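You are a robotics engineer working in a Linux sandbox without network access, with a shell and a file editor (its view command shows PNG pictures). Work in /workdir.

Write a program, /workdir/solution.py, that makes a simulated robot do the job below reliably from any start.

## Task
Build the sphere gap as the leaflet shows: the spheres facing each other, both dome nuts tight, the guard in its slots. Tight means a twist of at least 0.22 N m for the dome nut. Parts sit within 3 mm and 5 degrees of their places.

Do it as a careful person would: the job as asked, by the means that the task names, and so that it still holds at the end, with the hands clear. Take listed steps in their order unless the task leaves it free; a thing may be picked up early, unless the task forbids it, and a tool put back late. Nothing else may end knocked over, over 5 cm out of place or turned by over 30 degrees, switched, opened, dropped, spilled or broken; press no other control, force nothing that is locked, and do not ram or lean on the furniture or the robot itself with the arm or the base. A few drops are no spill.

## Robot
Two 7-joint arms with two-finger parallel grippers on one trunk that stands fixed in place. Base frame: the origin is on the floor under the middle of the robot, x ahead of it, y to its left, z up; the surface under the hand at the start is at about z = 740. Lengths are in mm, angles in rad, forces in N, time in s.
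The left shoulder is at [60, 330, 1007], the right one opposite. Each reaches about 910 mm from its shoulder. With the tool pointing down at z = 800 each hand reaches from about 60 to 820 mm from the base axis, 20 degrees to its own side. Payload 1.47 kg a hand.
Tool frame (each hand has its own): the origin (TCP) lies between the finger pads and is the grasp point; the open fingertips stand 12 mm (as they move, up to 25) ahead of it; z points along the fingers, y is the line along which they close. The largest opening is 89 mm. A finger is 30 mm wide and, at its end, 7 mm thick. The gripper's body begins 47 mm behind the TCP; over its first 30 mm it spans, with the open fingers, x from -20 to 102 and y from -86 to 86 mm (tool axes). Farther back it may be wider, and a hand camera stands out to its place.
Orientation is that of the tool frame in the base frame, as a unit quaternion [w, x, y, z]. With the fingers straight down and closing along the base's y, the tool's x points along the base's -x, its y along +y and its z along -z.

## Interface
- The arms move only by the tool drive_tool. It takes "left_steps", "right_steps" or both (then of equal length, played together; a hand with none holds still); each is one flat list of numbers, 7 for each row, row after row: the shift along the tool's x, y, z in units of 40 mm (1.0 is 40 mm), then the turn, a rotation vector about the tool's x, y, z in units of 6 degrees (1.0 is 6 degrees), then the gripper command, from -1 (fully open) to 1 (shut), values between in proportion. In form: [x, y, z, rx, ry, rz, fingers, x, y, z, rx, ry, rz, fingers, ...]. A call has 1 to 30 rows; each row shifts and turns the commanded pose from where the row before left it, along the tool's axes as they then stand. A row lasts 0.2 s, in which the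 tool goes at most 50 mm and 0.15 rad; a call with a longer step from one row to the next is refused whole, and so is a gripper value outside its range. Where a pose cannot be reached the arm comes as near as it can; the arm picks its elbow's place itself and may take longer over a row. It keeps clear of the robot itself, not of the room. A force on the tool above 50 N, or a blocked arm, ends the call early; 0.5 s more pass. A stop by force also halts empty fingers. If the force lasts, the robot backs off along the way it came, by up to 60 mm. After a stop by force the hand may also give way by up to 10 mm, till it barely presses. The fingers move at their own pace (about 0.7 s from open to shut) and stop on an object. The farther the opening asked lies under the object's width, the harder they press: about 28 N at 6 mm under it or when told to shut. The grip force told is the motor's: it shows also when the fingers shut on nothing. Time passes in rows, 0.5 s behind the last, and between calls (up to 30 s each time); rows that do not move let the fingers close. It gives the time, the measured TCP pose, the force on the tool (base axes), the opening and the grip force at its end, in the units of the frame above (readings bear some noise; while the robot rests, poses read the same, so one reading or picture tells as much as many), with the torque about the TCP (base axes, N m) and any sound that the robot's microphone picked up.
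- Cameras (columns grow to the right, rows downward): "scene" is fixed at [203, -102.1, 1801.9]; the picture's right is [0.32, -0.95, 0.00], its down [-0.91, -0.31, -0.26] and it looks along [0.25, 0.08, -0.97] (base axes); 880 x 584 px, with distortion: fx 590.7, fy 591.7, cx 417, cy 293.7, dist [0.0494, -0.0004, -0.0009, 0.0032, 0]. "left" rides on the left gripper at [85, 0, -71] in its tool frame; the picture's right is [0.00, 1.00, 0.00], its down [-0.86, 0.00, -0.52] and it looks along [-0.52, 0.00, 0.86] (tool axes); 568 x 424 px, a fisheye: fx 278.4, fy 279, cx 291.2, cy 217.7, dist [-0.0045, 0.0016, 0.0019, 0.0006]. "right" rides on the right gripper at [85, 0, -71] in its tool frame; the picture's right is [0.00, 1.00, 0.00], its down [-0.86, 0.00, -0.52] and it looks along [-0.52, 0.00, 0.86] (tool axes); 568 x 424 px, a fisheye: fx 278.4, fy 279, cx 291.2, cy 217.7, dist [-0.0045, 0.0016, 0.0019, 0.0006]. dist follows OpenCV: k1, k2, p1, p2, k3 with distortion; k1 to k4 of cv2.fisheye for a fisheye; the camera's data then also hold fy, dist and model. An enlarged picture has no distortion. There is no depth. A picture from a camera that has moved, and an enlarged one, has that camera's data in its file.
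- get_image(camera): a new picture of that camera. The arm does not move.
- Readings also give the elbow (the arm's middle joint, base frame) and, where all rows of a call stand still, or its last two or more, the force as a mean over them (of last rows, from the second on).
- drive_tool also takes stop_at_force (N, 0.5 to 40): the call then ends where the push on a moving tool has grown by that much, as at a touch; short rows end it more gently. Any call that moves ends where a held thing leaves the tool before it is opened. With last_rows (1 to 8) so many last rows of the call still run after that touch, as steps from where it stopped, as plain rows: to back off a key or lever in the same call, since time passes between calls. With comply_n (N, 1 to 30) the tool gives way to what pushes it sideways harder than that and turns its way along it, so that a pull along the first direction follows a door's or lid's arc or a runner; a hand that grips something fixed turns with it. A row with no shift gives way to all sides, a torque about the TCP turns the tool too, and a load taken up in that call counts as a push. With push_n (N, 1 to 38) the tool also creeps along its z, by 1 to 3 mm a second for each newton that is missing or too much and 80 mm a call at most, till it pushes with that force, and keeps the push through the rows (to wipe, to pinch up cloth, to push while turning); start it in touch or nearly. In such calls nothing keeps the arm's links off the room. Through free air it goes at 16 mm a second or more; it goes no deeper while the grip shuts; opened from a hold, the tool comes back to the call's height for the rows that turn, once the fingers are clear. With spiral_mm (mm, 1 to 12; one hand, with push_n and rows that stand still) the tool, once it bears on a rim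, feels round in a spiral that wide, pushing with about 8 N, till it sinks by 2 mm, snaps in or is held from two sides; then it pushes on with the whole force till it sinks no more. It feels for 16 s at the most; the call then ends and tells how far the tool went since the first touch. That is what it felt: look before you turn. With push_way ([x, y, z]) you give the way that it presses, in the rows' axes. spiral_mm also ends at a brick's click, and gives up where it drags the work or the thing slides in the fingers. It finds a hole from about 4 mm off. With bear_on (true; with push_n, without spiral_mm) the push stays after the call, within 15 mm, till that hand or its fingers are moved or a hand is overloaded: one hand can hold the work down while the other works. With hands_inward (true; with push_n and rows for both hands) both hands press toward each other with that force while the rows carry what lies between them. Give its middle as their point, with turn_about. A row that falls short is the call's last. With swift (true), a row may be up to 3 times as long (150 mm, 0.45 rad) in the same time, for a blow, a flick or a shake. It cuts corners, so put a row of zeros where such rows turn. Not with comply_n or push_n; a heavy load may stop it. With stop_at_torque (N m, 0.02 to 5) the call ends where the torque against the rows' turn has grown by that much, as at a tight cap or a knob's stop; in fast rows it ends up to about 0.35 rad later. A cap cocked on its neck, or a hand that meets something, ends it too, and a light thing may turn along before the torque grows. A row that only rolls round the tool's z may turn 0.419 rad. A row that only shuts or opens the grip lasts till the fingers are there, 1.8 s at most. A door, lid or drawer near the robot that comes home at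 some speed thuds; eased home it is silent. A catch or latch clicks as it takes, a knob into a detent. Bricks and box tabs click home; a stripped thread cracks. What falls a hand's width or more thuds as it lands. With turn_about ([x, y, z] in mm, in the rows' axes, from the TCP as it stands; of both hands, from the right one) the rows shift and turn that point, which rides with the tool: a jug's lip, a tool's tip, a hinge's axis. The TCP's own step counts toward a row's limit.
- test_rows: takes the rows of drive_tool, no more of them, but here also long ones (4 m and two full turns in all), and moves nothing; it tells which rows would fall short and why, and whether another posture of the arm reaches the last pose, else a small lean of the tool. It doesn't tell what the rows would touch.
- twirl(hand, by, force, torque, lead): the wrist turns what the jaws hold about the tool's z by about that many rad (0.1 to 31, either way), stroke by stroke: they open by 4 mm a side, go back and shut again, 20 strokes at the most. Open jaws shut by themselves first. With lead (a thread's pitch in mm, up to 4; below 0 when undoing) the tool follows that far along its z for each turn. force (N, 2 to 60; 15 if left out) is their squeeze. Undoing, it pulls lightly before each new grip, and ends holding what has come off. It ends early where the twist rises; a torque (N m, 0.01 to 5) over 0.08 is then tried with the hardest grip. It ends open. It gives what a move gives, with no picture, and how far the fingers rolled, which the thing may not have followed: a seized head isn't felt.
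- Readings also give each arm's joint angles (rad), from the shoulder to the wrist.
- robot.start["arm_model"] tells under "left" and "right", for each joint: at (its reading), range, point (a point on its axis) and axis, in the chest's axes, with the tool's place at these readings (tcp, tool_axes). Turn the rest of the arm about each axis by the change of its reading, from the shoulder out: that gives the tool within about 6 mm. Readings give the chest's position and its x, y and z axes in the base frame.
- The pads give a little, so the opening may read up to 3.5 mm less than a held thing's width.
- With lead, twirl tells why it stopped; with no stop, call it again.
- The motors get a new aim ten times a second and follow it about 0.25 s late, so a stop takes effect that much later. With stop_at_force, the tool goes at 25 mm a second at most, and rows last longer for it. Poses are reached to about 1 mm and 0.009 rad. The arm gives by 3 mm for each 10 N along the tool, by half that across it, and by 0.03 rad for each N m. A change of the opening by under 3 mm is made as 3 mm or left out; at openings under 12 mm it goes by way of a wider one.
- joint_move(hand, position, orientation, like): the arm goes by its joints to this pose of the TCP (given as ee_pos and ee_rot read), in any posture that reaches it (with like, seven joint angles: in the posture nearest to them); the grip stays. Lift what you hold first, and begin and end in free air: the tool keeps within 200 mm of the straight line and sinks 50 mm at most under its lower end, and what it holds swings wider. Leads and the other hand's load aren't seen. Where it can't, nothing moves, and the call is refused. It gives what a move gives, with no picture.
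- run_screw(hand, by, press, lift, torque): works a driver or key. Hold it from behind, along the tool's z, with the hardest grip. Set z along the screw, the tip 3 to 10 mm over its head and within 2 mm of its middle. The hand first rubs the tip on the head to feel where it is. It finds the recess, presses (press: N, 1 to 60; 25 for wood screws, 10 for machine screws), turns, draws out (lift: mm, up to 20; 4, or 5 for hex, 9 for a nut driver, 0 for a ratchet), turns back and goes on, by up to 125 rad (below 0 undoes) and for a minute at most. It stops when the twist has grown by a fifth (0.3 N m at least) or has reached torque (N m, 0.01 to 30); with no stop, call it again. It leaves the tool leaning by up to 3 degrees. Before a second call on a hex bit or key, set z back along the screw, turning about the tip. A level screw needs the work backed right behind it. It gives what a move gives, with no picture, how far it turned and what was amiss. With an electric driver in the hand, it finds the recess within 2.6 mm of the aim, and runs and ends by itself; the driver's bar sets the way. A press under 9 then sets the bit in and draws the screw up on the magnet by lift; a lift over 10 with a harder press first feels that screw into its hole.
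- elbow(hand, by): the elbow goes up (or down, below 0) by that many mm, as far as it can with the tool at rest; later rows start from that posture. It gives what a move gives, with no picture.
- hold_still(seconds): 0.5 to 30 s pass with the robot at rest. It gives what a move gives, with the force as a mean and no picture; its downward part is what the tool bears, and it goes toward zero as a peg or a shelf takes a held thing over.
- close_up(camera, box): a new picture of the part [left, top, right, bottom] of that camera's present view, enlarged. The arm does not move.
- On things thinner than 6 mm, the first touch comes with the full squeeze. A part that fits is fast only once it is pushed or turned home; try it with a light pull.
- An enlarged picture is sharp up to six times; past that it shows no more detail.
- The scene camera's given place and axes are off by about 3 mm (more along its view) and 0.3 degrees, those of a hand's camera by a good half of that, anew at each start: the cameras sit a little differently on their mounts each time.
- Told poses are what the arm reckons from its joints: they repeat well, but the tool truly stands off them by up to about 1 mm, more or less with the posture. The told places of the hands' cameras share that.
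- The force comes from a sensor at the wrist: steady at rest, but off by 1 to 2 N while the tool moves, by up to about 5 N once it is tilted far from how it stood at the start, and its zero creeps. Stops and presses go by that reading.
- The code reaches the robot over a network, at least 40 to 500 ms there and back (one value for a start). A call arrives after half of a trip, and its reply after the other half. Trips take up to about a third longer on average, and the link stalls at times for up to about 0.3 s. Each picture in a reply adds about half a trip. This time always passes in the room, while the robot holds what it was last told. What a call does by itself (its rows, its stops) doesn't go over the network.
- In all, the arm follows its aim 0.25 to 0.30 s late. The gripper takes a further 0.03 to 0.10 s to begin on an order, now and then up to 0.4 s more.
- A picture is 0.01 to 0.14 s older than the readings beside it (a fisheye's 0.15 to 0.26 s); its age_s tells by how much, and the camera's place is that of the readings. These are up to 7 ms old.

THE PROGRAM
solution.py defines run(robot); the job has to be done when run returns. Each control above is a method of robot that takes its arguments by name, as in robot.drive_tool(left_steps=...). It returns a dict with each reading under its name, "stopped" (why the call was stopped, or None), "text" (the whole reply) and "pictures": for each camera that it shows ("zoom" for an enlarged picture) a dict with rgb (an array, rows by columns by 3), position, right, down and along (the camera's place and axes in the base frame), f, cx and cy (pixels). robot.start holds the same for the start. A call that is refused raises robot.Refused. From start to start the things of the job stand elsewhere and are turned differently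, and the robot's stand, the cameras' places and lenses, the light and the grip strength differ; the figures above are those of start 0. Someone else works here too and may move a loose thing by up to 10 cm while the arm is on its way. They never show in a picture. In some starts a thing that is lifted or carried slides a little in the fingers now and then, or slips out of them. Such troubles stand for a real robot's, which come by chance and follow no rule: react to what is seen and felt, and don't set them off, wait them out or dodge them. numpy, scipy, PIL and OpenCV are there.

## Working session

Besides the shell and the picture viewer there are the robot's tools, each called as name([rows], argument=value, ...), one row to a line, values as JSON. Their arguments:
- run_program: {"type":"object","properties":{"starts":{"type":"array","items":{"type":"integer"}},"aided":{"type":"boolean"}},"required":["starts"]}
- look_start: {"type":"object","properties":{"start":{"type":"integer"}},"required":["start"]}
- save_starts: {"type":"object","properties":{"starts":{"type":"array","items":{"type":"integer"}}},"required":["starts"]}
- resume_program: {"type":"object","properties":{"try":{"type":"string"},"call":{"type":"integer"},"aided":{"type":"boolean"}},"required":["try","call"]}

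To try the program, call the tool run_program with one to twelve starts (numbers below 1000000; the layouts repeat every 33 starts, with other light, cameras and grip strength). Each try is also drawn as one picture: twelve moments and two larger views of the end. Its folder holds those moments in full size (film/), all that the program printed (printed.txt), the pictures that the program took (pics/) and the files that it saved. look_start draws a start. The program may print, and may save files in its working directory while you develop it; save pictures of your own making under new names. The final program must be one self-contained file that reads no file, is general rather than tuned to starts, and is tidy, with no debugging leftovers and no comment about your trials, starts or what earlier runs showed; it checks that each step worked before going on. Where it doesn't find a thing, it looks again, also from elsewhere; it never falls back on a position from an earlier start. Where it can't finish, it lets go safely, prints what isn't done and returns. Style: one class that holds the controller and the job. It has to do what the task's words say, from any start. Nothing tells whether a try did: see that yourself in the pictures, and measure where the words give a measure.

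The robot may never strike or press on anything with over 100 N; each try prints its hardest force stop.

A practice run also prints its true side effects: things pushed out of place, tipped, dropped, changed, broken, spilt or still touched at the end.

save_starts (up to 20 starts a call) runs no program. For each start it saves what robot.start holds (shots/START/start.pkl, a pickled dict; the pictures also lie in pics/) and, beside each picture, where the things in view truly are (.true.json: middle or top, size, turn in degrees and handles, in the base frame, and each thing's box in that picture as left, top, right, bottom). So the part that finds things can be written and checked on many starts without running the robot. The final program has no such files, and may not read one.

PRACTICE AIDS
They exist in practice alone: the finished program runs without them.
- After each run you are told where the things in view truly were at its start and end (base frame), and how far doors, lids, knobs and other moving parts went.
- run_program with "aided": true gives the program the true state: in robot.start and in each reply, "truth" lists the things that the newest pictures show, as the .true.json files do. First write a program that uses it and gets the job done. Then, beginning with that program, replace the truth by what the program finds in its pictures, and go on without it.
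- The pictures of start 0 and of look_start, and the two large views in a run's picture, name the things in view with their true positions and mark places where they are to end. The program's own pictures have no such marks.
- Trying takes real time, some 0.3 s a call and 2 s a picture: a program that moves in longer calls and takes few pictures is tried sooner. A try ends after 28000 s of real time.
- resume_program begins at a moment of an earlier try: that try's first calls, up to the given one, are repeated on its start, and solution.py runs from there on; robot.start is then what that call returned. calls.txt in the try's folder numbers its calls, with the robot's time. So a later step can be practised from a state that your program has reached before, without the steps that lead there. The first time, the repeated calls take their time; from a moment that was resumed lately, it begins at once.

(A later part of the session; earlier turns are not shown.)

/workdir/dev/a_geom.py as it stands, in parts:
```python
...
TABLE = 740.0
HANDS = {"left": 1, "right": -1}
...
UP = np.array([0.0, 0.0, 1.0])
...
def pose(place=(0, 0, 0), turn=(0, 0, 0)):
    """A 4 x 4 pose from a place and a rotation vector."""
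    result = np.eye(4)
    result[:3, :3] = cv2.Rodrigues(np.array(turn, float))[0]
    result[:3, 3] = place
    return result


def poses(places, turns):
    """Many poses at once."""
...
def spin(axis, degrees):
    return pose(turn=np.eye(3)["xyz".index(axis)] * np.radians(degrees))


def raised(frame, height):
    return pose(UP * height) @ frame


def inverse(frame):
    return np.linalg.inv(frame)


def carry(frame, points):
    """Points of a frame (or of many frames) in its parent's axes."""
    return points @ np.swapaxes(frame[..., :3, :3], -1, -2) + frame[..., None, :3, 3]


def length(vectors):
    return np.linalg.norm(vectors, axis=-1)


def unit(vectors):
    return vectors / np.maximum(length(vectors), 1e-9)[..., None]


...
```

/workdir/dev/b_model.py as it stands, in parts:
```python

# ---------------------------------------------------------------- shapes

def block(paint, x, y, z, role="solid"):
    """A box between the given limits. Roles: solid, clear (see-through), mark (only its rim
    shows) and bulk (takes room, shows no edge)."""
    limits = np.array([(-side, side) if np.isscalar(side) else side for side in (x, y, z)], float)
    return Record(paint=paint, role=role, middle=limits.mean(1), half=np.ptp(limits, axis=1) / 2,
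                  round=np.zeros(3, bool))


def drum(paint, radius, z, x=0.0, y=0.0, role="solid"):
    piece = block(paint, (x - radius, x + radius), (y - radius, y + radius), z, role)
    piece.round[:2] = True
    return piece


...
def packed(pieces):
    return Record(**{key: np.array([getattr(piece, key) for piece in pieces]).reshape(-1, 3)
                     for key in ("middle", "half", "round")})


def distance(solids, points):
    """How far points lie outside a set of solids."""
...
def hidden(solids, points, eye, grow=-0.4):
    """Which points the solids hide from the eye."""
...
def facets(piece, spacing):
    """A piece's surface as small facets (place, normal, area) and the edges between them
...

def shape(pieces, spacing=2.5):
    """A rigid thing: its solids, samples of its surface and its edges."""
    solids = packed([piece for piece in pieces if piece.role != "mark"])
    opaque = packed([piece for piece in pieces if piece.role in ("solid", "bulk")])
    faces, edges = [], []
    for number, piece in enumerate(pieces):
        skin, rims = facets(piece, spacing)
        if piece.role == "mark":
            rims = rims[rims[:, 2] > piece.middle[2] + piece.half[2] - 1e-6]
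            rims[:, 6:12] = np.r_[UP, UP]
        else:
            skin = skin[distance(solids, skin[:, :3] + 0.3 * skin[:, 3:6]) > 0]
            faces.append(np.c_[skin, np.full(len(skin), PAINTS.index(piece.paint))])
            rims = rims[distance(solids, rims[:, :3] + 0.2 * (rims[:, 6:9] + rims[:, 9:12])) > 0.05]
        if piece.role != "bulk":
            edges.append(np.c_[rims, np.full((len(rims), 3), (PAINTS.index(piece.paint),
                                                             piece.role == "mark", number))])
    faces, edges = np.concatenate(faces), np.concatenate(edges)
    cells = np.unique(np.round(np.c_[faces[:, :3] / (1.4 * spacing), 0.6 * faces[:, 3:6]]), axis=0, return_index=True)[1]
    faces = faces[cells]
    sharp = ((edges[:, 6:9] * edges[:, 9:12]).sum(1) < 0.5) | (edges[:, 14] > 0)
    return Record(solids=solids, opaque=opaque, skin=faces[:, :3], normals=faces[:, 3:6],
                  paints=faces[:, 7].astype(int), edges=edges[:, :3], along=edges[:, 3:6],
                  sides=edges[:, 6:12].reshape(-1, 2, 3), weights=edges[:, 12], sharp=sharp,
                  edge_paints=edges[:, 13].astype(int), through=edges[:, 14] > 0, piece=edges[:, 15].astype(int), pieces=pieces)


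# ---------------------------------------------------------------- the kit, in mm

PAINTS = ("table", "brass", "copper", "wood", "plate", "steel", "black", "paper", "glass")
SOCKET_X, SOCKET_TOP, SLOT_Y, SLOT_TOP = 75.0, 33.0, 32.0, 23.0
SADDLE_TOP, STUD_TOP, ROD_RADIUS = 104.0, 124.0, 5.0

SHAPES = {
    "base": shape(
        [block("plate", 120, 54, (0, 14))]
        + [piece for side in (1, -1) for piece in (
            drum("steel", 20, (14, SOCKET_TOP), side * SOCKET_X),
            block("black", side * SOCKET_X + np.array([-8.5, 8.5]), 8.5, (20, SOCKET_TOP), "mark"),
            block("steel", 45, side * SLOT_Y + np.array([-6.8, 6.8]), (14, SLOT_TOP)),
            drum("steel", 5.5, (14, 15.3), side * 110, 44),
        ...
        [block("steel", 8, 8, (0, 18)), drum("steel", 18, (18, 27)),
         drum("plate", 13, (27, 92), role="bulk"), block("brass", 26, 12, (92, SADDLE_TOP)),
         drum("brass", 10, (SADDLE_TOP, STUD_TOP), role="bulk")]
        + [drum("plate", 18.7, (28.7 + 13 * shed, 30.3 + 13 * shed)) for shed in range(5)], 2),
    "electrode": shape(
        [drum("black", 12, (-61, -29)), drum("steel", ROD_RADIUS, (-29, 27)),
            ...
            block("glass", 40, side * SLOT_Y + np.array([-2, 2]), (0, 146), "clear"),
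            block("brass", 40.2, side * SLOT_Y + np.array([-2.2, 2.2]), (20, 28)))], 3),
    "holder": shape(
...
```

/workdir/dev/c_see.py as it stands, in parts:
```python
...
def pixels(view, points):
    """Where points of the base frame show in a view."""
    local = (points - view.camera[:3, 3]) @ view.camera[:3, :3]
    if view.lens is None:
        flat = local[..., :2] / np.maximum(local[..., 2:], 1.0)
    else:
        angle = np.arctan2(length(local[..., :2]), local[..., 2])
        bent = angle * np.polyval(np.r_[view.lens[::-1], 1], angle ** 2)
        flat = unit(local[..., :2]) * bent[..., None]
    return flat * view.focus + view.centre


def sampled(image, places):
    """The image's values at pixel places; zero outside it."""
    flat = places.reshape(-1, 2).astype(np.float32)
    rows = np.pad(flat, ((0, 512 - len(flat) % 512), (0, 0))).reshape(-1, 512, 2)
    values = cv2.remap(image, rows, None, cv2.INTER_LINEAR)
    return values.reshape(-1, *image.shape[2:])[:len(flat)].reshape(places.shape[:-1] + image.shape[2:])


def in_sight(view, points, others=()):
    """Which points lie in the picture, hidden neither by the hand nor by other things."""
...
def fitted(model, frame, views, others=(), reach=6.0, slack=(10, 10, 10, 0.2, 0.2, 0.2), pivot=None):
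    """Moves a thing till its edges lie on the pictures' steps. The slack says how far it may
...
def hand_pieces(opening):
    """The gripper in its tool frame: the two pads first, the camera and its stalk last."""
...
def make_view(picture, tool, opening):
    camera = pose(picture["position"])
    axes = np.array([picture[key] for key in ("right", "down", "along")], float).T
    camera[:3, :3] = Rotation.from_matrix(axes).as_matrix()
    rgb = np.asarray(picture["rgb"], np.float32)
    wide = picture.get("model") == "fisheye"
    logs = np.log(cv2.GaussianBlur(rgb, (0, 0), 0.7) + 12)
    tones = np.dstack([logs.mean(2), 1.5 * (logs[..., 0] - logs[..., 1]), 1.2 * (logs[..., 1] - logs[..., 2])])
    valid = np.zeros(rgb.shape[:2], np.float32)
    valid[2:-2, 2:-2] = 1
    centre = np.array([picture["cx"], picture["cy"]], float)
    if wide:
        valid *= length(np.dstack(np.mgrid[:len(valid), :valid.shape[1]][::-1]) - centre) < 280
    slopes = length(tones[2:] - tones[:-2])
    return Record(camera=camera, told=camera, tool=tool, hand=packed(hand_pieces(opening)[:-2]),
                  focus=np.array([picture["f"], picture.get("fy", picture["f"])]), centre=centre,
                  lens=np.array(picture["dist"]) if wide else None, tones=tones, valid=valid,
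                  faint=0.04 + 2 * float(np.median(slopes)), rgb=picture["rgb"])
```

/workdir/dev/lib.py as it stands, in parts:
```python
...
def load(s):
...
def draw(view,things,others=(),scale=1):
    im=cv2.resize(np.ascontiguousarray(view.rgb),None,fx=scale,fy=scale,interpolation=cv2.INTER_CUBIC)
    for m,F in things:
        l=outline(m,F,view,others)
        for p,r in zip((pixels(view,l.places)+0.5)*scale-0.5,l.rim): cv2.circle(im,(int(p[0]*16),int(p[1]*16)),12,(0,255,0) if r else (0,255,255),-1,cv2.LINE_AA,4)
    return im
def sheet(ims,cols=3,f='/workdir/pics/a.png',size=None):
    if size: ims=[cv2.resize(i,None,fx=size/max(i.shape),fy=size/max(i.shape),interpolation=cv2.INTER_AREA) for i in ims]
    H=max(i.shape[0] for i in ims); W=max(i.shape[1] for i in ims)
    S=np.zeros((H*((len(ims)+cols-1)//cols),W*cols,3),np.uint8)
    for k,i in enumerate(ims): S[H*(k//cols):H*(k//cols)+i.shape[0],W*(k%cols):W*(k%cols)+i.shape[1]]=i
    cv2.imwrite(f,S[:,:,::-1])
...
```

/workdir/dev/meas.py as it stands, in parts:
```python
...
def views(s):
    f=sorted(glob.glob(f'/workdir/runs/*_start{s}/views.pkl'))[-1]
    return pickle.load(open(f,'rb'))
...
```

View /workdir/pics/a.png

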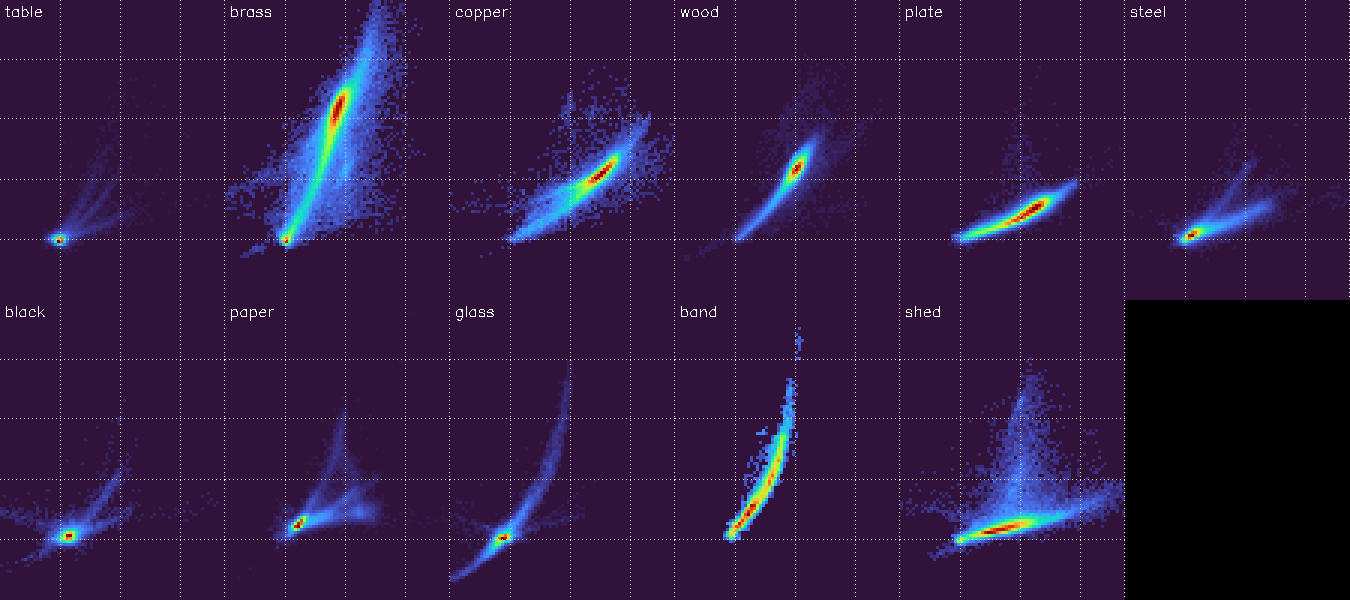

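```bash
cd /workdir/dev
python3 - <<'E'
p='/workdir/dev/b_model.py'; s=open(p).read()
a=s.index('def shape(pieces'); 
s=s[:a]+'''def shape(pieces, spacing=2.5):
    """A rigid thing: its solids, samples of its surface, its edges and probes of each paint."""
    solids = packed([piece for piece in pieces if piece.role != "mark"])
    opaque = packed([piece for piece in pieces if piece.role in ("solid", "bulk")])
    faces, edges = [], []
    for number, piece in enumerate(pieces):
        skin, rims = facets(piece, spacing)
        if piece.role == "mark":
            rims = rims[rims[:, 2] > piece.middle[2] + piece.half[2] - 1e-6]
            rims[:, 6:12] = np.r_[UP, UP]
        else:
            skin = skin[distance(solids, skin[:, :3] + 0.3 * skin[:, 3:6]) > 0]
            faces.append(np.c_[skin, np.full((len(skin), 2), (list(PAINTS).index(piece.paint), number))])
            rims = rims[distance(solids, rims[:, :3] + 0.2 * (rims[:, 6:9] + rims[:, 9:12])) > 0.05]
        if piece.role != "bulk":
            edges.append(np.c_[rims, np.full((len(rims), 2), (piece.role == "mark", number))])
    faces, edges = np.concatenate(faces), np.concatenate(edges)
    cells = np.round(np.c_[faces[:, :3] / (1.4 * spacing), 0.6 * faces[:, 3:6]])
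    faces = np.random.default_rng(0).permutation(faces[np.unique(cells, axis=0, return_index=True)[1]])
    paints = np.unique(faces[:, 7])
    probes = np.concatenate([np.resize(faces[faces[:, 7] == paint], (240 // len(paints), 9))
                             for paint in paints]).astype(np.float32)
    sharp = ((edges[:, 6:9] * edges[:, 9:12]).sum(1) < 0.5) | (edges[:, 13] > 0)
    return Record(solids=solids, opaque=opaque, skin=faces[:, :3], skin_pieces=faces[:, 8],
                  skin_paints=faces[:, 7].astype(int), probes=probes, edges=edges[:, :3],
                  along=edges[:, 3:6], sides=edges[:, 6:12].reshape(-1, 2, 3), weights=edges[:, 12],
                  sharp=sharp, through=edges[:, 13] > 0,
                  piece=edges[:, 14].astype(int), pieces=pieces, normals=faces[:, 3:6])  # DEV


# ---------------------------------------------------------------- the kit, in mm

# Beside the table's grey: lightness and its spread, the two tints, their spread along and across.
PAINTS = {
    "table": (0.0, 0.25, 0.0, 0.0, 0.025, 0.025),
    "brass": (0.0, 0.5, 0.33, 0.8, 0.3, 0.06),
    "yellow": (0.4, 0.25, 0.19, 0.33, 0.2, 0.04),
    "copper": (0.1, 0.45, 0.56, 0.41, 0.17, 0.04),
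    "wood": (0.1, 0.3, 0.41, 0.47, 0.09, 0.025),
    "plate": (-0.35, 0.25, 0.45, 0.18, 0.13, 0.025),
    "glaze": (-0.2, 0.4, 0.3, 0.08, 0.16, 0.03),
    "steel": (0.35, 0.45, 0.06, 0.04, 0.05, 0.025),
    "black": (-0.55, 0.3, 0.06, 0.03, 0.04, 0.025),
    "paper": (0.35, 0.35, 0.1, 0.11, 0.03, 0.02),
    "glass": (0.45, 0.22, -0.04, 0.015, 0.05, 0.03),
}
SOCKET_X, SOCKET_TOP, SLOT_Y, SLOT_TOP = 75.0, 33.0, 32.0, 23.0
SADDLE_TOP, STUD_TOP, ROD_RADIUS = 104.0, 124.0, 5.0

'''+s[s.index('SHAPES = {'):]
s=s.replace('drum("plate", 13, (27, 92)','drum("glaze", 13, (27, 92)').replace('drum("plate", 18.7,','drum("glaze", 18.7,').replace('block("brass", 40.2','block("yellow", 40.2')
open(p,'w').write(s)
p='/workdir/dev/c_see.py'; s=open(p).read()
s=s.replace('''    local = (points - view.camera[:3, 3]) @ view.camera[:3, :3]
    if view.lens is None:
        flat = local[..., :2] / np.maximum(local[..., 2:], 1.0)
    else:
        angle = np.arctan2(length(local[..., :2]), local[..., 2])
        bent = angle * np.polyval(np.r_[view.lens[::-1], 1], angle ** 2)
        flat = unit(local[..., :2]) * bent[..., None]
    return flat * view.focus + view.centre
''','''    camera = view.camera.astype(points.dtype)
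    x, y, z = np.moveaxis((points - camera[:3, 3]) @ camera[:3, :3], -1, 0)
    if view.lens is None:
        scale = 1 / np.maximum(z, 1.0)
    else:
        radius = np.sqrt(x * x + y * y + 1e-6)
        angle, bend = np.arctan2(radius, z), 0.0
        for term in view.lens[::-1]:
            bend = (bend + term) * angle * angle
        scale = angle * (1 + bend) / radius
    return np.stack([x * scale * view.focus[0] + view.centre[0], y * scale * view.focus[1] + view.centre[1]], -1)
''')
s=s.replace('''focus=np.array([picture["f"], picture.get("fy", picture["f"])]), centre=centre,
                  lens=np.array(picture["dist"]) if wide else None''','''focus=(float(picture["f"]), float(picture.get("fy", picture["f"]))), centre=centre,
                  lens=[float(term) for term in picture["dist"]] if wide else None''').replace('centre = np.array([picture["cx"], picture["cy"]], float)','centre = float(picture["cx"]), float(picture["cy"])')
open(p,'w').write(s)
E
cat > d_find.py <<'E'


# ---------------------------------------------------------------- finding things by their paints

def grid(xs, ys, z=TABLE):
    return np.stack(np.meshgrid(xs, ys, [z]), -1).reshape(-1, 3).astype(float)


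def table_tones(view):
    """The tones that a view shows where the table should be."""
    ground = grid(np.arange(330, 640, 8), np.arange(-260, 300, 8))
    return sampled(view.tones, pixels(view, ground[in_sight(view, ground)]))


def table_tint(views):
    """The commonest tint on the table: the colour cast of the camera that took the views."""
    tints = np.concatenate([table_tones(view)[:, 1:] for view in views])
    tint = np.median(tints, 0)
    for width in (0.2, 0.1, 0.05, 0.03, 0.02):
        tint = np.average(tints, 0, np.exp(-0.5 * (length(tints - tint) / width) ** 2) + 1e-12)
    return tint


def covered(view, points, pieces):
    """The pixels within the outline of each group of points."""
    mask = np.zeros(view.valid.shape, np.uint8)
    places = np.clip(pixels(view, points), -3000, 3000).astype(np.int32)
    for piece in np.unique(pieces):
        cv2.fillConvexPoly(mask, cv2.convexHull(places[pieces == piece]), 1)
    return cv2.dilate(mask, np.ones((3, 3), np.uint8)) > 0


def read_paints(view, tint):
    """Notes for each pixel of a view how likely it shows each paint."""
    tones = table_tones(view)
    grey = tones[length(tones[:, 1:] - tint) < 0.04, 0]
    level = np.median(grey if len(grey) > 20 else view.tones[..., 0])
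    light, red, yellow = np.moveaxis(view.tones - np.float32([level, *tint]), -1, 0)
    odds = []
    for mean, spread, a, b, along, across in PAINTS.values():
        cos, sin = (float(f(np.arctan2(b, a))) for f in (np.cos, np.sin))
        miss = (((light - mean) / spread) ** 2 + (((red - a) * cos + (yellow - b) * sin) / along) ** 2
                + (((yellow - b) * cos - (red - a) * sin) / across) ** 2)
        odds.append((1 + miss / 8) ** -5.5 / (spread * along * across) ** 0.7)
    odds = np.array(odds)
    view.paints = odds / (odds.sum(0) + 2)
    view.claimed = np.full(light.shape, 0.15, np.float32)
    view.open = view.valid.copy()
    rows, columns = np.mgrid[:len(light):4, :light.shape[1]:4]
    return view


def claim(thing, views):
    """Marks the pixels that a thing explains, so that they speak for no other thing."""
    model = thing.shape
    points = carry(thing.frame, model.skin)
    for view in views:
        for paint in np.unique(model.skin_paints):
            chosen = model.skin_paints == paint
            mask = covered(view, points[chosen], model.skin_pieces[chosen])
            if thing.kind == "leaflet":
                view.open[mask] *= 0.2
                view.claimed[mask] = np.maximum(view.claimed[mask], 0.6 * view.paints[1:, mask].max(0))
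            else:
                view.claimed[mask] = np.maximum(view.claimed[mask], view.paints[paint][mask])


def likeness(model, frames, views, stride=1):
    """How well the paints of a thing in each of many poses agree with the views, up to 1."""
    probes, frames = model.probes[::stride], frames.astype(np.float32)
    points = carry(frames, probes[:, :3])
    normals = probes[:, 3:6] @ np.swapaxes(frames[:, :3, :3], 1, 2)
    paints = probes[:, 7].astype(int)
    gain, weight = 0.0, 0.01 * len(probes) * len(views)
    for view in views:
        height, width = view.open.shape
        places = pixels(view, points)
        at = (np.clip(places[..., 1] + 0.5, 0, height - 1).astype(np.int32) * width
              + np.clip(places[..., 0] + 0.5, 0, width - 1).astype(np.int32))
        rays = np.einsum("npk,nk->np", normals, unit(view.camera[:3, 3] - frames[:, :3, 3]).astype(np.float32))
        share = np.maximum(rays, 0) * view.open.take(at)
        gain += (share * (view.paints.take(paints * height * width + at) - view.claimed.take(at))).sum(1)
        weight += share.sum(1)
    return gain / weight


def climbed(model, frame, views, spread):
    """The pose nearby with the best likeness. The spread is that of shifts and turns in base axes."""
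    chance = np.random.default_rng(0)
    middle = pose(carry(frame, model.probes[:, :3]).mean(0))
    frames = (inverse(middle) @ frame)[None]
    for scale in (1.0, 0.8, 0.6, 0.4, 0.3, 0.2):
        steps = chance.normal(size=(96, 6)) * spread * scale
        frames = np.concatenate([frames, poses(steps[:, :3], steps[:, 3:]) @ frames[np.arange(96) % len(frames)]])
        lowest = carry(frames, model.probes[:, :3])[..., 2].min(1) + middle[2, 3]
        scores = likeness(model, middle @ frames, views, 2) - 0.02 * np.maximum(TABLE - lowest, 0)
        frames = frames[np.argsort(-scores)[:6]]
    return middle @ frames[0]


def candidates(kind, places, views, count):
    """The most promising poses of a kind of thing that rests at one of the places."""
    model, known = SHAPES[kind], KINDS[kind]
    rests = []
    for rest, yaws in known.rests:
        for yaw in yaws:
            frame = spin("z", yaw) @ rest
            rests.append(pose(-carry(frame, model.probes[:, :3]).mean(0) * (1, 1, 0)) @ frame)
    shifts = poses(places, (0, 0, 0))
    scores = np.array([likeness(model, shifts @ rest, views, 7) for rest in rests])
    found = []
    for _ in range(count):
        rest, place = np.unravel_index(scores.argmax(), scores.shape)
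        found.append(climbed(model, shifts[place] @ rests[rest], views, known.spread))
        scores[max(rest - 1, 0):rest + 2, length(places - places[place]) < 2.5 * known.step] = -1
        scores[:, length(places - places[place]) < 1.5 * known.step] -= 0.05
    return found


def every(degrees, end=360):
    return range(0, end, degrees)


FLAT, FREE = np.array([1, 1, 0, 0, 0, 0]), np.array([1, 1, 1, 0, 0, 0])
KINDS = {
    "base": Record(step=16, spread=(8, 8, 0, 0, 0, 0.1), rests=[(pose(), every(12, 180))]),
    "leaflet": Record(step=24, spread=(12, 16, 0, 0, 0, 0.06), rests=[(spin("x", -30), range(-130, -49, 8))]),
    "holder": Record(step=24, spread=(12, 12, 0, 0, 0, 0.12), rests=[(pose(), every(15))]),
    "guard": Record(step=14, spread=(7, 7, 2, 0, 0, 0.15), rests=[
        (pose(), every(15, 180)), (raised(spin("x", 90), 34), every(20)), (raised(spin("y", 90), 40), every(20))]),
    "post": Record(step=16, spread=(7, 7, 7, 0.15, 0.15, 0.3), rests=[
        (pose(UP * 4), every(45, 180)), (raised(spin("x", 90), 22), every(24))]),
    "electrode": Record(step=16, spread=(7, 7, 7, 0.12, 0.12, 0.15), rests=[
        (raised(spin("y", 86), 18), every(20)), (raised(spin("y", 90), 34), every(20))]),
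    "nut": Record(step=10, spread=(5, 5, 4, 0, 0, 0), rests=[(pose(UP * 3), [0])]),
}
E
cat > t2.py <<'E'
from lib import *
ref=pickle.load(open('ref.pkl','rb'))
def err(k,F,s):
    best=None
    for kk,G in ref[s]:
        if kk!=k: continue
        m=SHAPES[k].probes[:,:3].mean(0)[None]; d=length(carry(F,m)-carry(G,m))[0]
        a=np.degrees(np.arccos(np.clip(F[:3,2]@G[:3,2],-1,1))); y=np.degrees(np.arccos(min(1,abs(F[:3,0]@G[:3,0])))) if k not in('nut','electrode') else 0
        if best is None or d<best[0]: best=(d,a,y)
    return best
for s in ([int(a) for a in sys.argv[1:]] or ref):
    V,T=load(s); W=[v for v in V if v.tag=='wide']; t0=time.time()
    for h in HANDS:
        tint=table_tint([v for v in W if v.side==h])
        for v in W:
            if v.side==h:
                read_paints(v,tint); m=shape(hand_pieces(89)[:-5],6); v.open[covered(v,carry(v.tool,m.skin),m.skin_pieces)]=0
    things=[]; out=f'{s} '
    for k,n in (('base',1),('leaflet',1),('holder',1),('guard',1),('post',2),('electrode',2),('nut',2)):
        st=KINDS[k].step; t1=time.time()
        if k=='base': P=grid(np.arange(330,700,st),np.arange(-250,300,st))
        else: P=grid(np.arange(-230,320,st),np.arange(-400,380,st))+things[0].frame[:3,3]*(1,1,0)
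        C=candidates(k,P,W,3*n)
        for i in range(n+(n>1)):
            sc=likeness(SHAPES[k],np.array(C),W); F=C.pop(sc.argmax())
            if i==n: out+='(next %.2f) '%sc.max(); break
            G,met=fitted(SHAPES[k],F,W,things,reach=8,slack=(10,10,10,.2,.2,.2))
            th=Record(kind=k,shape=SHAPES[k],frame=G); things.append(th); claim(th,W)
            out+='%s %.2f %.0f/%.0f/%.0f>%.0f/%.0f/%.0f '%(k[:2],sc.max(),*err(k,F,s),*err(k,G,s))
    print(out,'%.0fs'%(time.time()-t0),flush=True)
    if len(sys.argv)==2:
        cols=np.array([(90,90,90),(255,220,0),(255,255,150),(255,100,0),(160,120,60),(120,0,0),(200,60,120),(220,220,255),(0,0,0),(255,255,255),(0,200,255)],float)
        sheet([x for v in W[4:7] for x in (draw(v,[(t.shape,t.frame) for t in things],things),(np.einsum('phw,pc->hwc',v.paints,cols)+(1-v.paints.sum(0))[...,None]*[0,90,0]).astype(np.uint8))],2)
E
python3 t2.py 104
```

```text
104 ba 0.19 1/0/1>4/1/0 le 0.34 79/15/30>77/15/29 ho 0.52 9/1/1>11/1/1 gu 0.34 6/0/4>4/2/1 po 0.19 9/10/11>2/0/2 po 0.16 8/9/4>2/2/2 (next 0.10) el 0.32 6/1/0>2/2/0 el 0.27 6/3/0>2/1/0 (next 0.12) nu 0.51 7/1/0>5/5/0 nu 0.51 6/8/0>2/15/0 (next -0.01)  5s
```

View /workdir/pics/a.png

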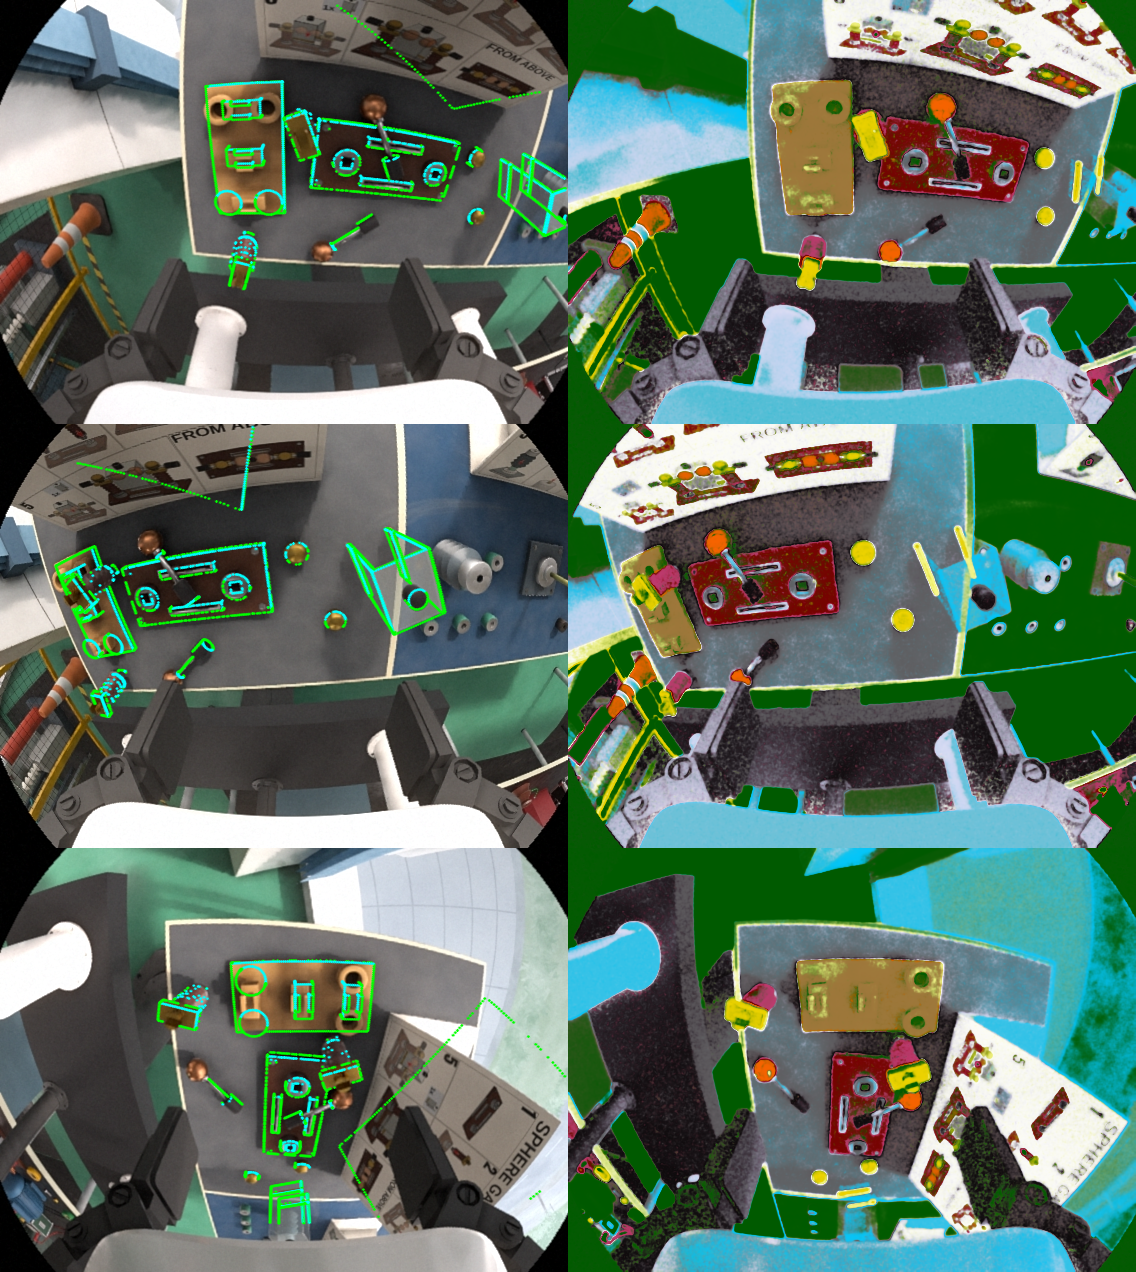

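```bash
cd /workdir/dev && python3 - <<'E'
p='/workdir/dev/b_model.py'; s=open(p).read()
a=s.index('def shape(pieces'); b=s.index('# ---------------------------------------------------------------- the kit')
s=s[:a]+'''def probes(solids, opaque, faces, edges, spacing):
    """Places where each paint should show and, just outside the outline, where it should not,
    with the weight that each has from each side."""
    chance, paints = np.random.default_rng(0), np.unique(faces[:, 7])
    inner, outer = (np.concatenate([
        chance.choice(rows[rows[:, column] == paint], count // len(paints))
        for paint in paints]) for rows, column, count in ((faces, 7, 300), (edges, 13, 180)))
    halo = outer[:, :3] + 2 * spacing * unit(outer[:, 6:9] + outer[:, 9:12])
    weights = []
    for side in SIDES:
        seen = ~hidden(opaque, inner[:, :3] + 0.5 * inner[:, 3:6], 1e4 * side)
        clear = ~hidden(solids, halo - 1e3 * side, 1e4 * side, spacing / 2)
        weights.append(np.r_[seen * np.maximum(inner[:, 3:6] @ side, 0), -0.4 * clear])
    return Record(places=np.r_[inner[:, :3], halo].astype(np.float32), weights=np.float32(weights),
                  paints=np.r_[inner[:, 7], outer[:, 13]].astype(int))


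def shape(pieces, spacing=2.5):
    """A rigid thing: its solids, samples of its surface, its edges and probes of its paints."""
    solids = packed([piece for piece in pieces if piece.role != "mark"])
    opaque = packed([piece for piece in pieces if piece.role in ("solid", "bulk")])
    faces, edges = [], []
    for number, piece in enumerate(pieces):
        skin, rims = facets(piece, spacing)
        paint = list(PAINTS).index(piece.paint)
        if piece.role == "mark":
            rims = rims[rims[:, 2] > piece.middle[2] + piece.half[2] - 1e-6]
            rims[:, 6:12] = np.r_[UP, UP]
        else:
            skin = skin[distance(solids, skin[:, :3] + 0.3 * skin[:, 3:6]) > 0]
            faces.append(np.c_[skin, np.full((len(skin), 2), (paint, number))])
            rims = rims[distance(solids, rims[:, :3] + 0.2 * (rims[:, 6:9] + rims[:, 9:12])) > 0.05]
        if piece.role != "bulk":
            edges.append(np.c_[rims, np.full((len(rims), 3), (paint, piece.role == "mark", number))])
    faces, edges = np.concatenate(faces), np.concatenate(edges)
    cells = np.round(np.c_[faces[:, :3] / (1.4 * spacing), 0.6 * faces[:, 3:6]])
    faces = faces[np.unique(cells, axis=0, return_index=True)[1]]
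    sharp = ((edges[:, 6:9] * edges[:, 9:12]).sum(1) < 0.5) | (edges[:, 14] > 0)
    low, high = faces[:, :3].min(0), faces[:, :3].max(0)
    return Record(solids=solids, opaque=opaque, middle=(low + high) / 2, half=(high - low) / 2,
                  skin=faces[:, :3], paints=faces[:, 7].astype(int), parts=faces[:, 8].astype(int),
                  edges=edges[:, :3], along=edges[:, 3:6], sides=edges[:, 6:12].reshape(-1, 2, 3),
                  weights=edges[:, 12], sharp=sharp, through=edges[:, 14] > 0,
                  piece=edges[:, 15].astype(int), pieces=pieces, normals=faces[:, 3:6],  # DEV
                  probes=probes(solids, opaque, faces, edges, spacing))


'''+s[b:]
s=s.replace('''# ---------------------------------------------------------------- shapes
''','''# ---------------------------------------------------------------- shapes

SIDES = unit(np.array([side for side in np.mgrid[-2:3, -2:3, -2:3].reshape(3, -1).T
                       if np.abs(side).max() == 2], np.float32))

''')
open(p,'w').write(s)
p='/workdir/dev/d_find.py'; s=open(p).read()
a=s.index('def likeness'); b=s.index('def every')
s=s[:a]+'''def likeness(model, frames, views, stride=1):
    """How well the paints of a thing in each of many poses agree with the views, up to 1."""
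    probes, frames = model.probes, frames.astype(np.float32)
    points, paints = carry(frames, probes.places[::stride]), probes.paints[::stride]
    gain, weight = 0.0, 0.015 * len(paints) * len(views)
    for view in views:
        height, width = view.open.shape
        places = pixels(view, points)
        at = (np.clip(places[..., 1] + 0.5, 0, height - 1).astype(np.int32) * width
              + np.clip(places[..., 0] + 0.5, 0, width - 1).astype(np.int32))
        rays = np.einsum("nk,nkj->nj", view.camera[:3, 3] - points.mean(1), frames[:, :3, :3])
        share = probes.weights[(rays @ SIDES.T).argmax(1), ::stride] * view.open.take(at)
        fresh = view.paints.take(paints * height * width + at) - view.claimed.take(at)
        gain += (share * np.maximum(fresh, np.where(share > 0, -0.15, 0))).sum(1)
        weight += np.maximum(share, 0).sum(1)
    return gain / weight


def climbed(model, frame, views, spread):
    """The pose nearby with the best likeness. The spread is that of shifts and turns in base axes."""
    chance = np.random.default_rng(0)
    middle = pose(carry(frame, model.middle[None])[0])
    frames = (inverse(middle) @ frame)[None]
    for scale in (1.0, 0.8, 0.6, 0.4, 0.3, 0.2):
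        steps = chance.normal(size=(96, 6)) * spread * scale
        frames = np.concatenate([frames, poses(steps[:, :3], steps[:, 3:]) @ frames[np.arange(96) % len(frames)]])
        lowest = carry(frames, model.skin[::9])[..., 2].min(1) + middle[2, 3]
        scores = likeness(model, middle @ frames, views, 2) - 0.03 * np.maximum(TABLE - 1 - lowest, 0)
        frames = frames[np.argsort(-scores)[:6]]
    return middle @ frames[0]


def candidates(kind, places, views, count):
    """The most promising poses of a kind of thing that rests at one of the places."""
    model, known = SHAPES[kind], KINDS[kind]
    rests = [spin("z", yaw) @ rest for rest, yaws in known.rests for yaw in yaws]
    rests = [pose(-carry(rest, model.middle[None])[0] * (1, 1, 0)) @ rest for rest in rests]
    shifts = poses(places, (0, 0, 0))
    scores = np.array([likeness(model, shifts @ rest, views, 9) for rest in rests])
    found = []
    for _ in range(count):
        rest, place = np.unravel_index(scores.argmax(), scores.shape)
        found.append(climbed(model, shifts[place] @ rests[rest], views, known.spread))
        scores[max(rest - 1, 0):rest + 2, length(places - places[place]) < 2.5 * known.step] = -1
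        scores[:, length(places - places[place]) < 3.5 * known.step] *= 0.8
    return found


'''+s[b:]
s=s.replace('model.skin_paints','model.paints').replace('model.skin_pieces','model.parts')
open(p,'w').write(s)
p='/workdir/dev/t2.py'; s=open(p).read()
s=s.replace('SHAPES[k].probes[:,:3].mean(0)[None]','SHAPES[k].middle[None]').replace("m=shape(hand_pieces(89)[:-5],6); ","m=HM; ").replace('m.skin_pieces','m.parts').replace("def err","HM=shape(hand_pieces(89)[:-5],6)\ndef err").replace("slack=(10,10,10,.2,.2,.2))","slack=np.array(KINDS[k].spread)+[0,0,.3,.002,.002,.002],pivot=pose(carry(F,SHAPES[k].middle[None])[0]))").replace("things],things)","things])")
open(p,'w').write(s)
E
time python3 t2.py
```

```text
0 ba 0.34 3/0/0>1/0/0 le 0.33 48/1/1>42/0/1 ho 0.60 4/0/0>3/0/0 gu 0.39 4/0/1>0/0/0 po 0.36 4/1/4>0/0/0 po 0.22 4/8/10>0/0/1 (next 0.11) el 0.38 1/2/0>0/0/0 el 0.37 5/4/0>0/1/0 (next 0.01) nu 0.47 2/6/0>1/6/0 nu 0.47 2/2/0>0/2/0 (next -0.01)  8s
23 ba 0.35 1/0/0>3/0/0 le 0.18 52/1/1>53/0/1 ho 0.62 5/1/1>2/1/1 gu 0.38 2/1/1>1/1/1 po 0.29 2/1/30>0/2/26 po 0.26 2/1/52>3/1/55 (next -0.03) el 0.38 3/2/0>1/0/0 el 0.32 4/6/0>1/1/0 (next -0.01) nu 0.43 3/5/0>1/5/0 nu 0.31 1/3/0>1/3/0 (next -0.02)  8s
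99 ba 0.29 1/0/1>0/0/0 le 0.30 18/2/4>14/2/4 ho 0.55 2/1/2>2/1/1 gu 0.40 2/0/1>3/0/0 po 0.34 7/2/5>4/2/2 po 0.20 8/14/24>9/14/17 (next 0.12) el 0.35 4/6/0>3/3/0 el 0.34 5/7/0>1/1/0 (next -0.05) nu 0.49 2/4/0>3/4/0 nu 0.47 3/1/0>4/1/0 (next -0.00)  8s
103 ba 0.33 3/0/2>3/0/1 le 0.19 40/0/0>42/0/0 ho 0.52 9/2/0>4/1/0 gu 0.38 3/0/3>2/0/0 po 0.31 1/3/16>3/2/1 po 0.29 5/5/7>8/1/2 (next 0.13) el 0.35 4/5/0>5/2/0 el 0.31 6/0/0>4/1/0 (next -0.01) nu 0.48 2/6/0>3/6/0 nu 0.42 2/7/0>6/7/0 (next -0.01)  8s
104 ba 0.16 2/0/1>3/0/0 le 0.32 4/0/1>1/0/0 ho 0.46 6/1/0>3/1/1 gu 0.32 5/0/2>3/1/1 po 0.30 7/4/12>2/0/1 po 0.27 9/5/6>2/1/1 (next 0.09) el 0.32 5/2/0>2/2/0 el 0.24 96/151/0>91/147/0 (next 0.02) nu 0.51 6/1/0>4/1/0 nu 0.46 7/8/0>1/8/0 (next 0.01)  7s
108 ba 0.30 3/0/1>2/0/0 le 0.30 13/3/6>3/0/2 ho 0.49 6/2/4>4/2/4 gu 0.21 127/90/25>128/90/21 po 0.22 5/1/1>2/1/2 po 0.16 11/89/88>7/86/87 (next 0.13) el 0.31 5/8/0>4/4/0 el 0.26 83/114/0>81/119/0 (next 0.07) nu 0.43 3/2/0>2/2/0 nu 0.40 2/7/0>2/7/0 (next -0.02)  8s
112 ba 0.27 3/0/0>2/0/0 le 0.33 11/2/5>2/0/0 ho 0.58 4/2/2>3/2/1 gu 0.38 2/0/0>4/0/0 po 0.29 4/4/5>4/1/1 po 0.24 6/4/4>9/2/2 (next 0.10) el 0.35 4/3/0>7/4/0 el 0.26 2/3/0>2/4/0 (next -0.02) nu 0.47 2/2/0>1/2/0 nu 0.33 3/2/0>3/2/0 (next -0.01)  8s
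113 ba 0.10 4/0/0>0/0/0 le 0.22 10/4/8>9/3/6 ho 0.45 3/1/1>3/1/1 gu 0.24 370/90/4>372/90/2 po 0.24 7/4/31>5/2/18 po 0.23 2/9/12>4/1/2 (next 0.08) el 0.30 0/3/0>1/2/0 el 0.23 97/172/0>94/170/0 (next 0.06) nu 0.51 3/2/0>3/2/0 nu 0.34 2/4/0>3/4/0 (next -0.01)  8s
117 ba 0.27 2/0/1>1/0/0 le 0.25 12/3/5>8/0/1 ho 0.38 4/1/3>1/1/1 gu 0.24 9/0/2>5/0/0 po 0.30 3/0/8>3/1/1 po 0.13 13/76/90>13/79/87 (next 0.04) el 0.27 3/1/0>6/2/0 el 0.13 33/49/0>40/47/0 (next -0.02) nu 0.39 3/4/0>15/4/0 nu 0.33 3/1/0>10/1/0 (next 0.01)  8s
119 ba 0.30 2/0/0>3/0/0 le 0.32 5/0/1>3/0/0 ho 0.57 3/0/2>3/0/0 gu 0.38 4/1/1>4/1/1 po 0.32 2/2/3>4/1/2 po 0.26 6/7/5>4/0/3 (next 0.12) el 0.42 3/3/0>3/2/0 el 0.36 2/3/0>3/1/0 (next 0.02) nu 0.48 3/3/0>7/3/0 nu 0.45 4/3/0>5/3/0 (next -0.01)  7s
121 ba 0.29 2/0/0>1/0/0 le 0.33 12/2/5>3/1/0 ho 0.51 3/5/5>1/5/5 gu 0.37 3/0/0>2/0/0 po 0.28 3/3/10>2/9/9 po 0.25 5/4/7>2/0/1 (next 0.13) el 0.32 2/6/0>2/2/0 el 0.27 4/12/0>5/7/0 (next -0.03) nu 0.48 2/6/0>4/6/0 nu 0.47 2/4/0>3/4/0 (next -0.01)  8s
126 ba 0.31 2/0/1>2/0/0 le 0.32 47/0/1>41/0/0 ho 0.49 8/0/1>5/1/0 gu 0.35 5/0/1>3/0/0 po 0.31 4/4/18>9/2/1 po 0.29 0/0/4>5/1/1 (next 0.02) el 0.27 3/2/0>2/5/0 el 0.17 5/12/0>5/3/0 (next 0.16) nu 0.47 3/3/0>4/3/0 nu 0.35 4/4/0>3/4/0 (next -0.01)  8s
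130 ba 0.33 4/0/1>2/0/0 le 0.32 10/2/5>2/0/1 ho 0.50 9/1/0>4/1/0 gu 0.33 2/0/0>2/0/0 po 0.32 5/96/84>1/95/86 po 0.27 3/1/13>3/2/1 (next 0.06) el 0.34 3/1/0>3/1/0 el 0.32 3/2/0>3/3/0 (next 0.01) nu 0.43 2/1/0>1/1/0 nu 0.34 5/5/0>5/5/0 (next -0.01)  8s
real	1m49.604s
user	1m50.956s
sys	0m0.794s
```

```bash
cd /workdir/dev && cat > t3.py <<'E'
from lib import *
cols=np.array([(90,90,90),(255,220,0),(255,255,150),(255,100,0),(160,120,60),(120,0,0),(200,60,120),(220,220,255),(0,0,0),(255,255,255),(0,200,255)],float)
ims=[]
for a in sys.argv[1:]:
    s,i=map(int,a.split(':')); V,T=load(s); W=[v for v in V if v.tag=='wide']; v=W[i]
    read_paints(v,table_tint([u for u in W if u.side==v.side]))
    ims+=[v.rgb[:300],(np.einsum('phw,pc->hwc',v.paints,cols)+(1-v.paints.sum(0))[...,None]*[0,90,0]).astype(np.uint8)[:300]]
sheet(ims,2)
E
python3 t3.py 113:5 108:5 117:4 126:4
```

```text
(no output)
```

View /workdir/pics/a.png

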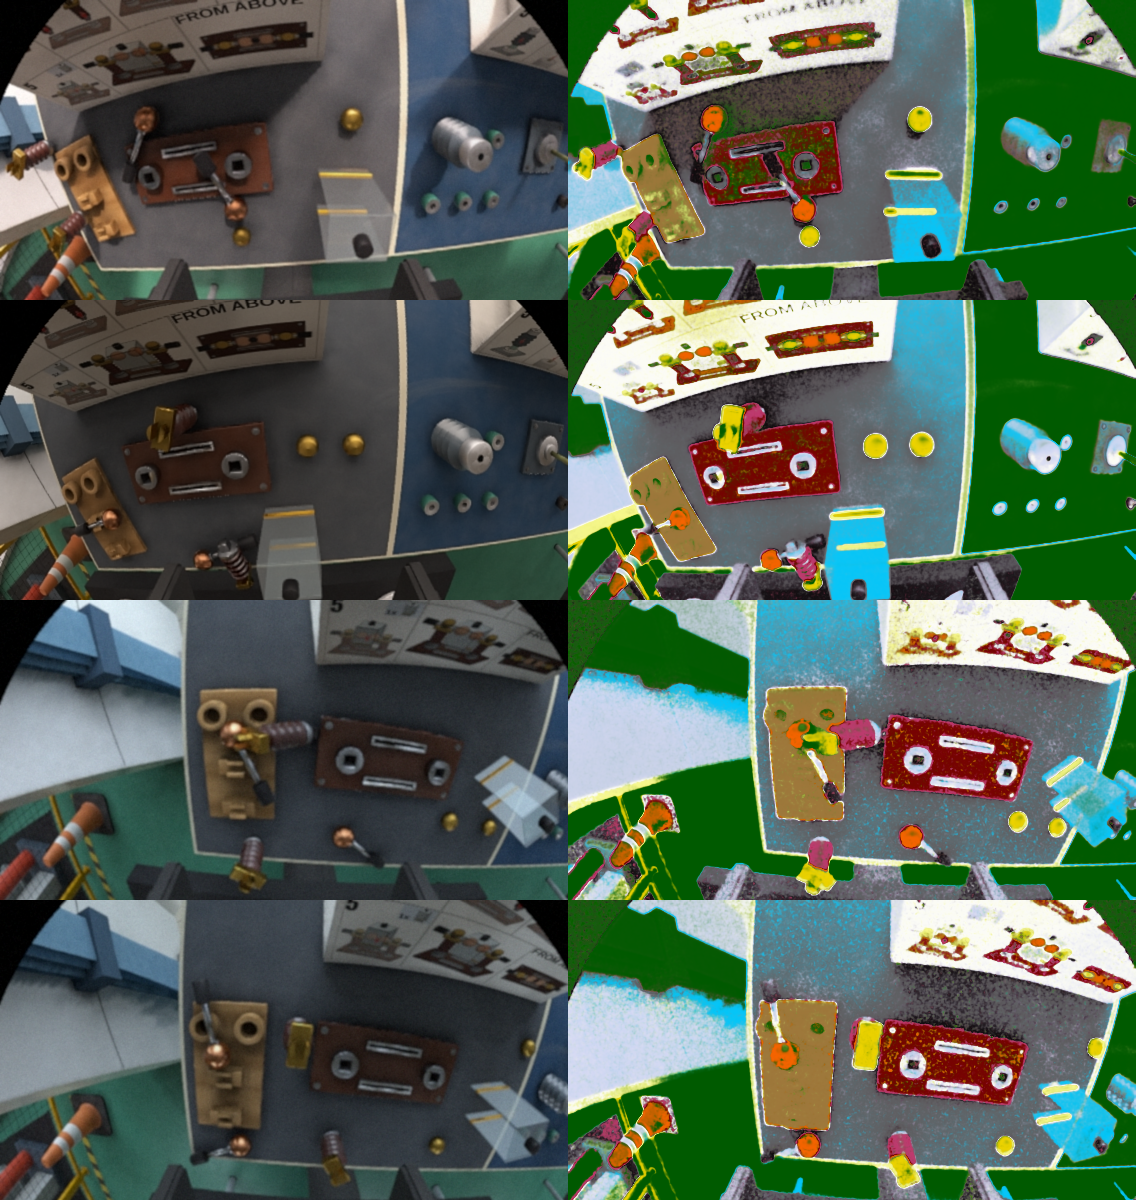

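```bash
cd /workdir/dev
cat > t4.py <<'E'
from lib import *
V,T=load(104); W=[v for v in V if v.tag=='wide']
m=shape(hand_pieces(89)[:4],1.5); ims=[]
for v in (W[0],W[3]):
    v.hand=packed([block('black',1,1,(-500,-499))]); v.rgb=np.clip(255*(v.rgb/255.)**0.55,0,255).astype(np.uint8)
    im=draw(v,[(m,v.tool)],scale=4)[4*235:4*400]; ims.append(np.hstack([im[:,4*60:4*220],im[:,4*360:4*520]]))
sheet(ims,1)
E
python3 t4.py
```

```text
(no output)
```

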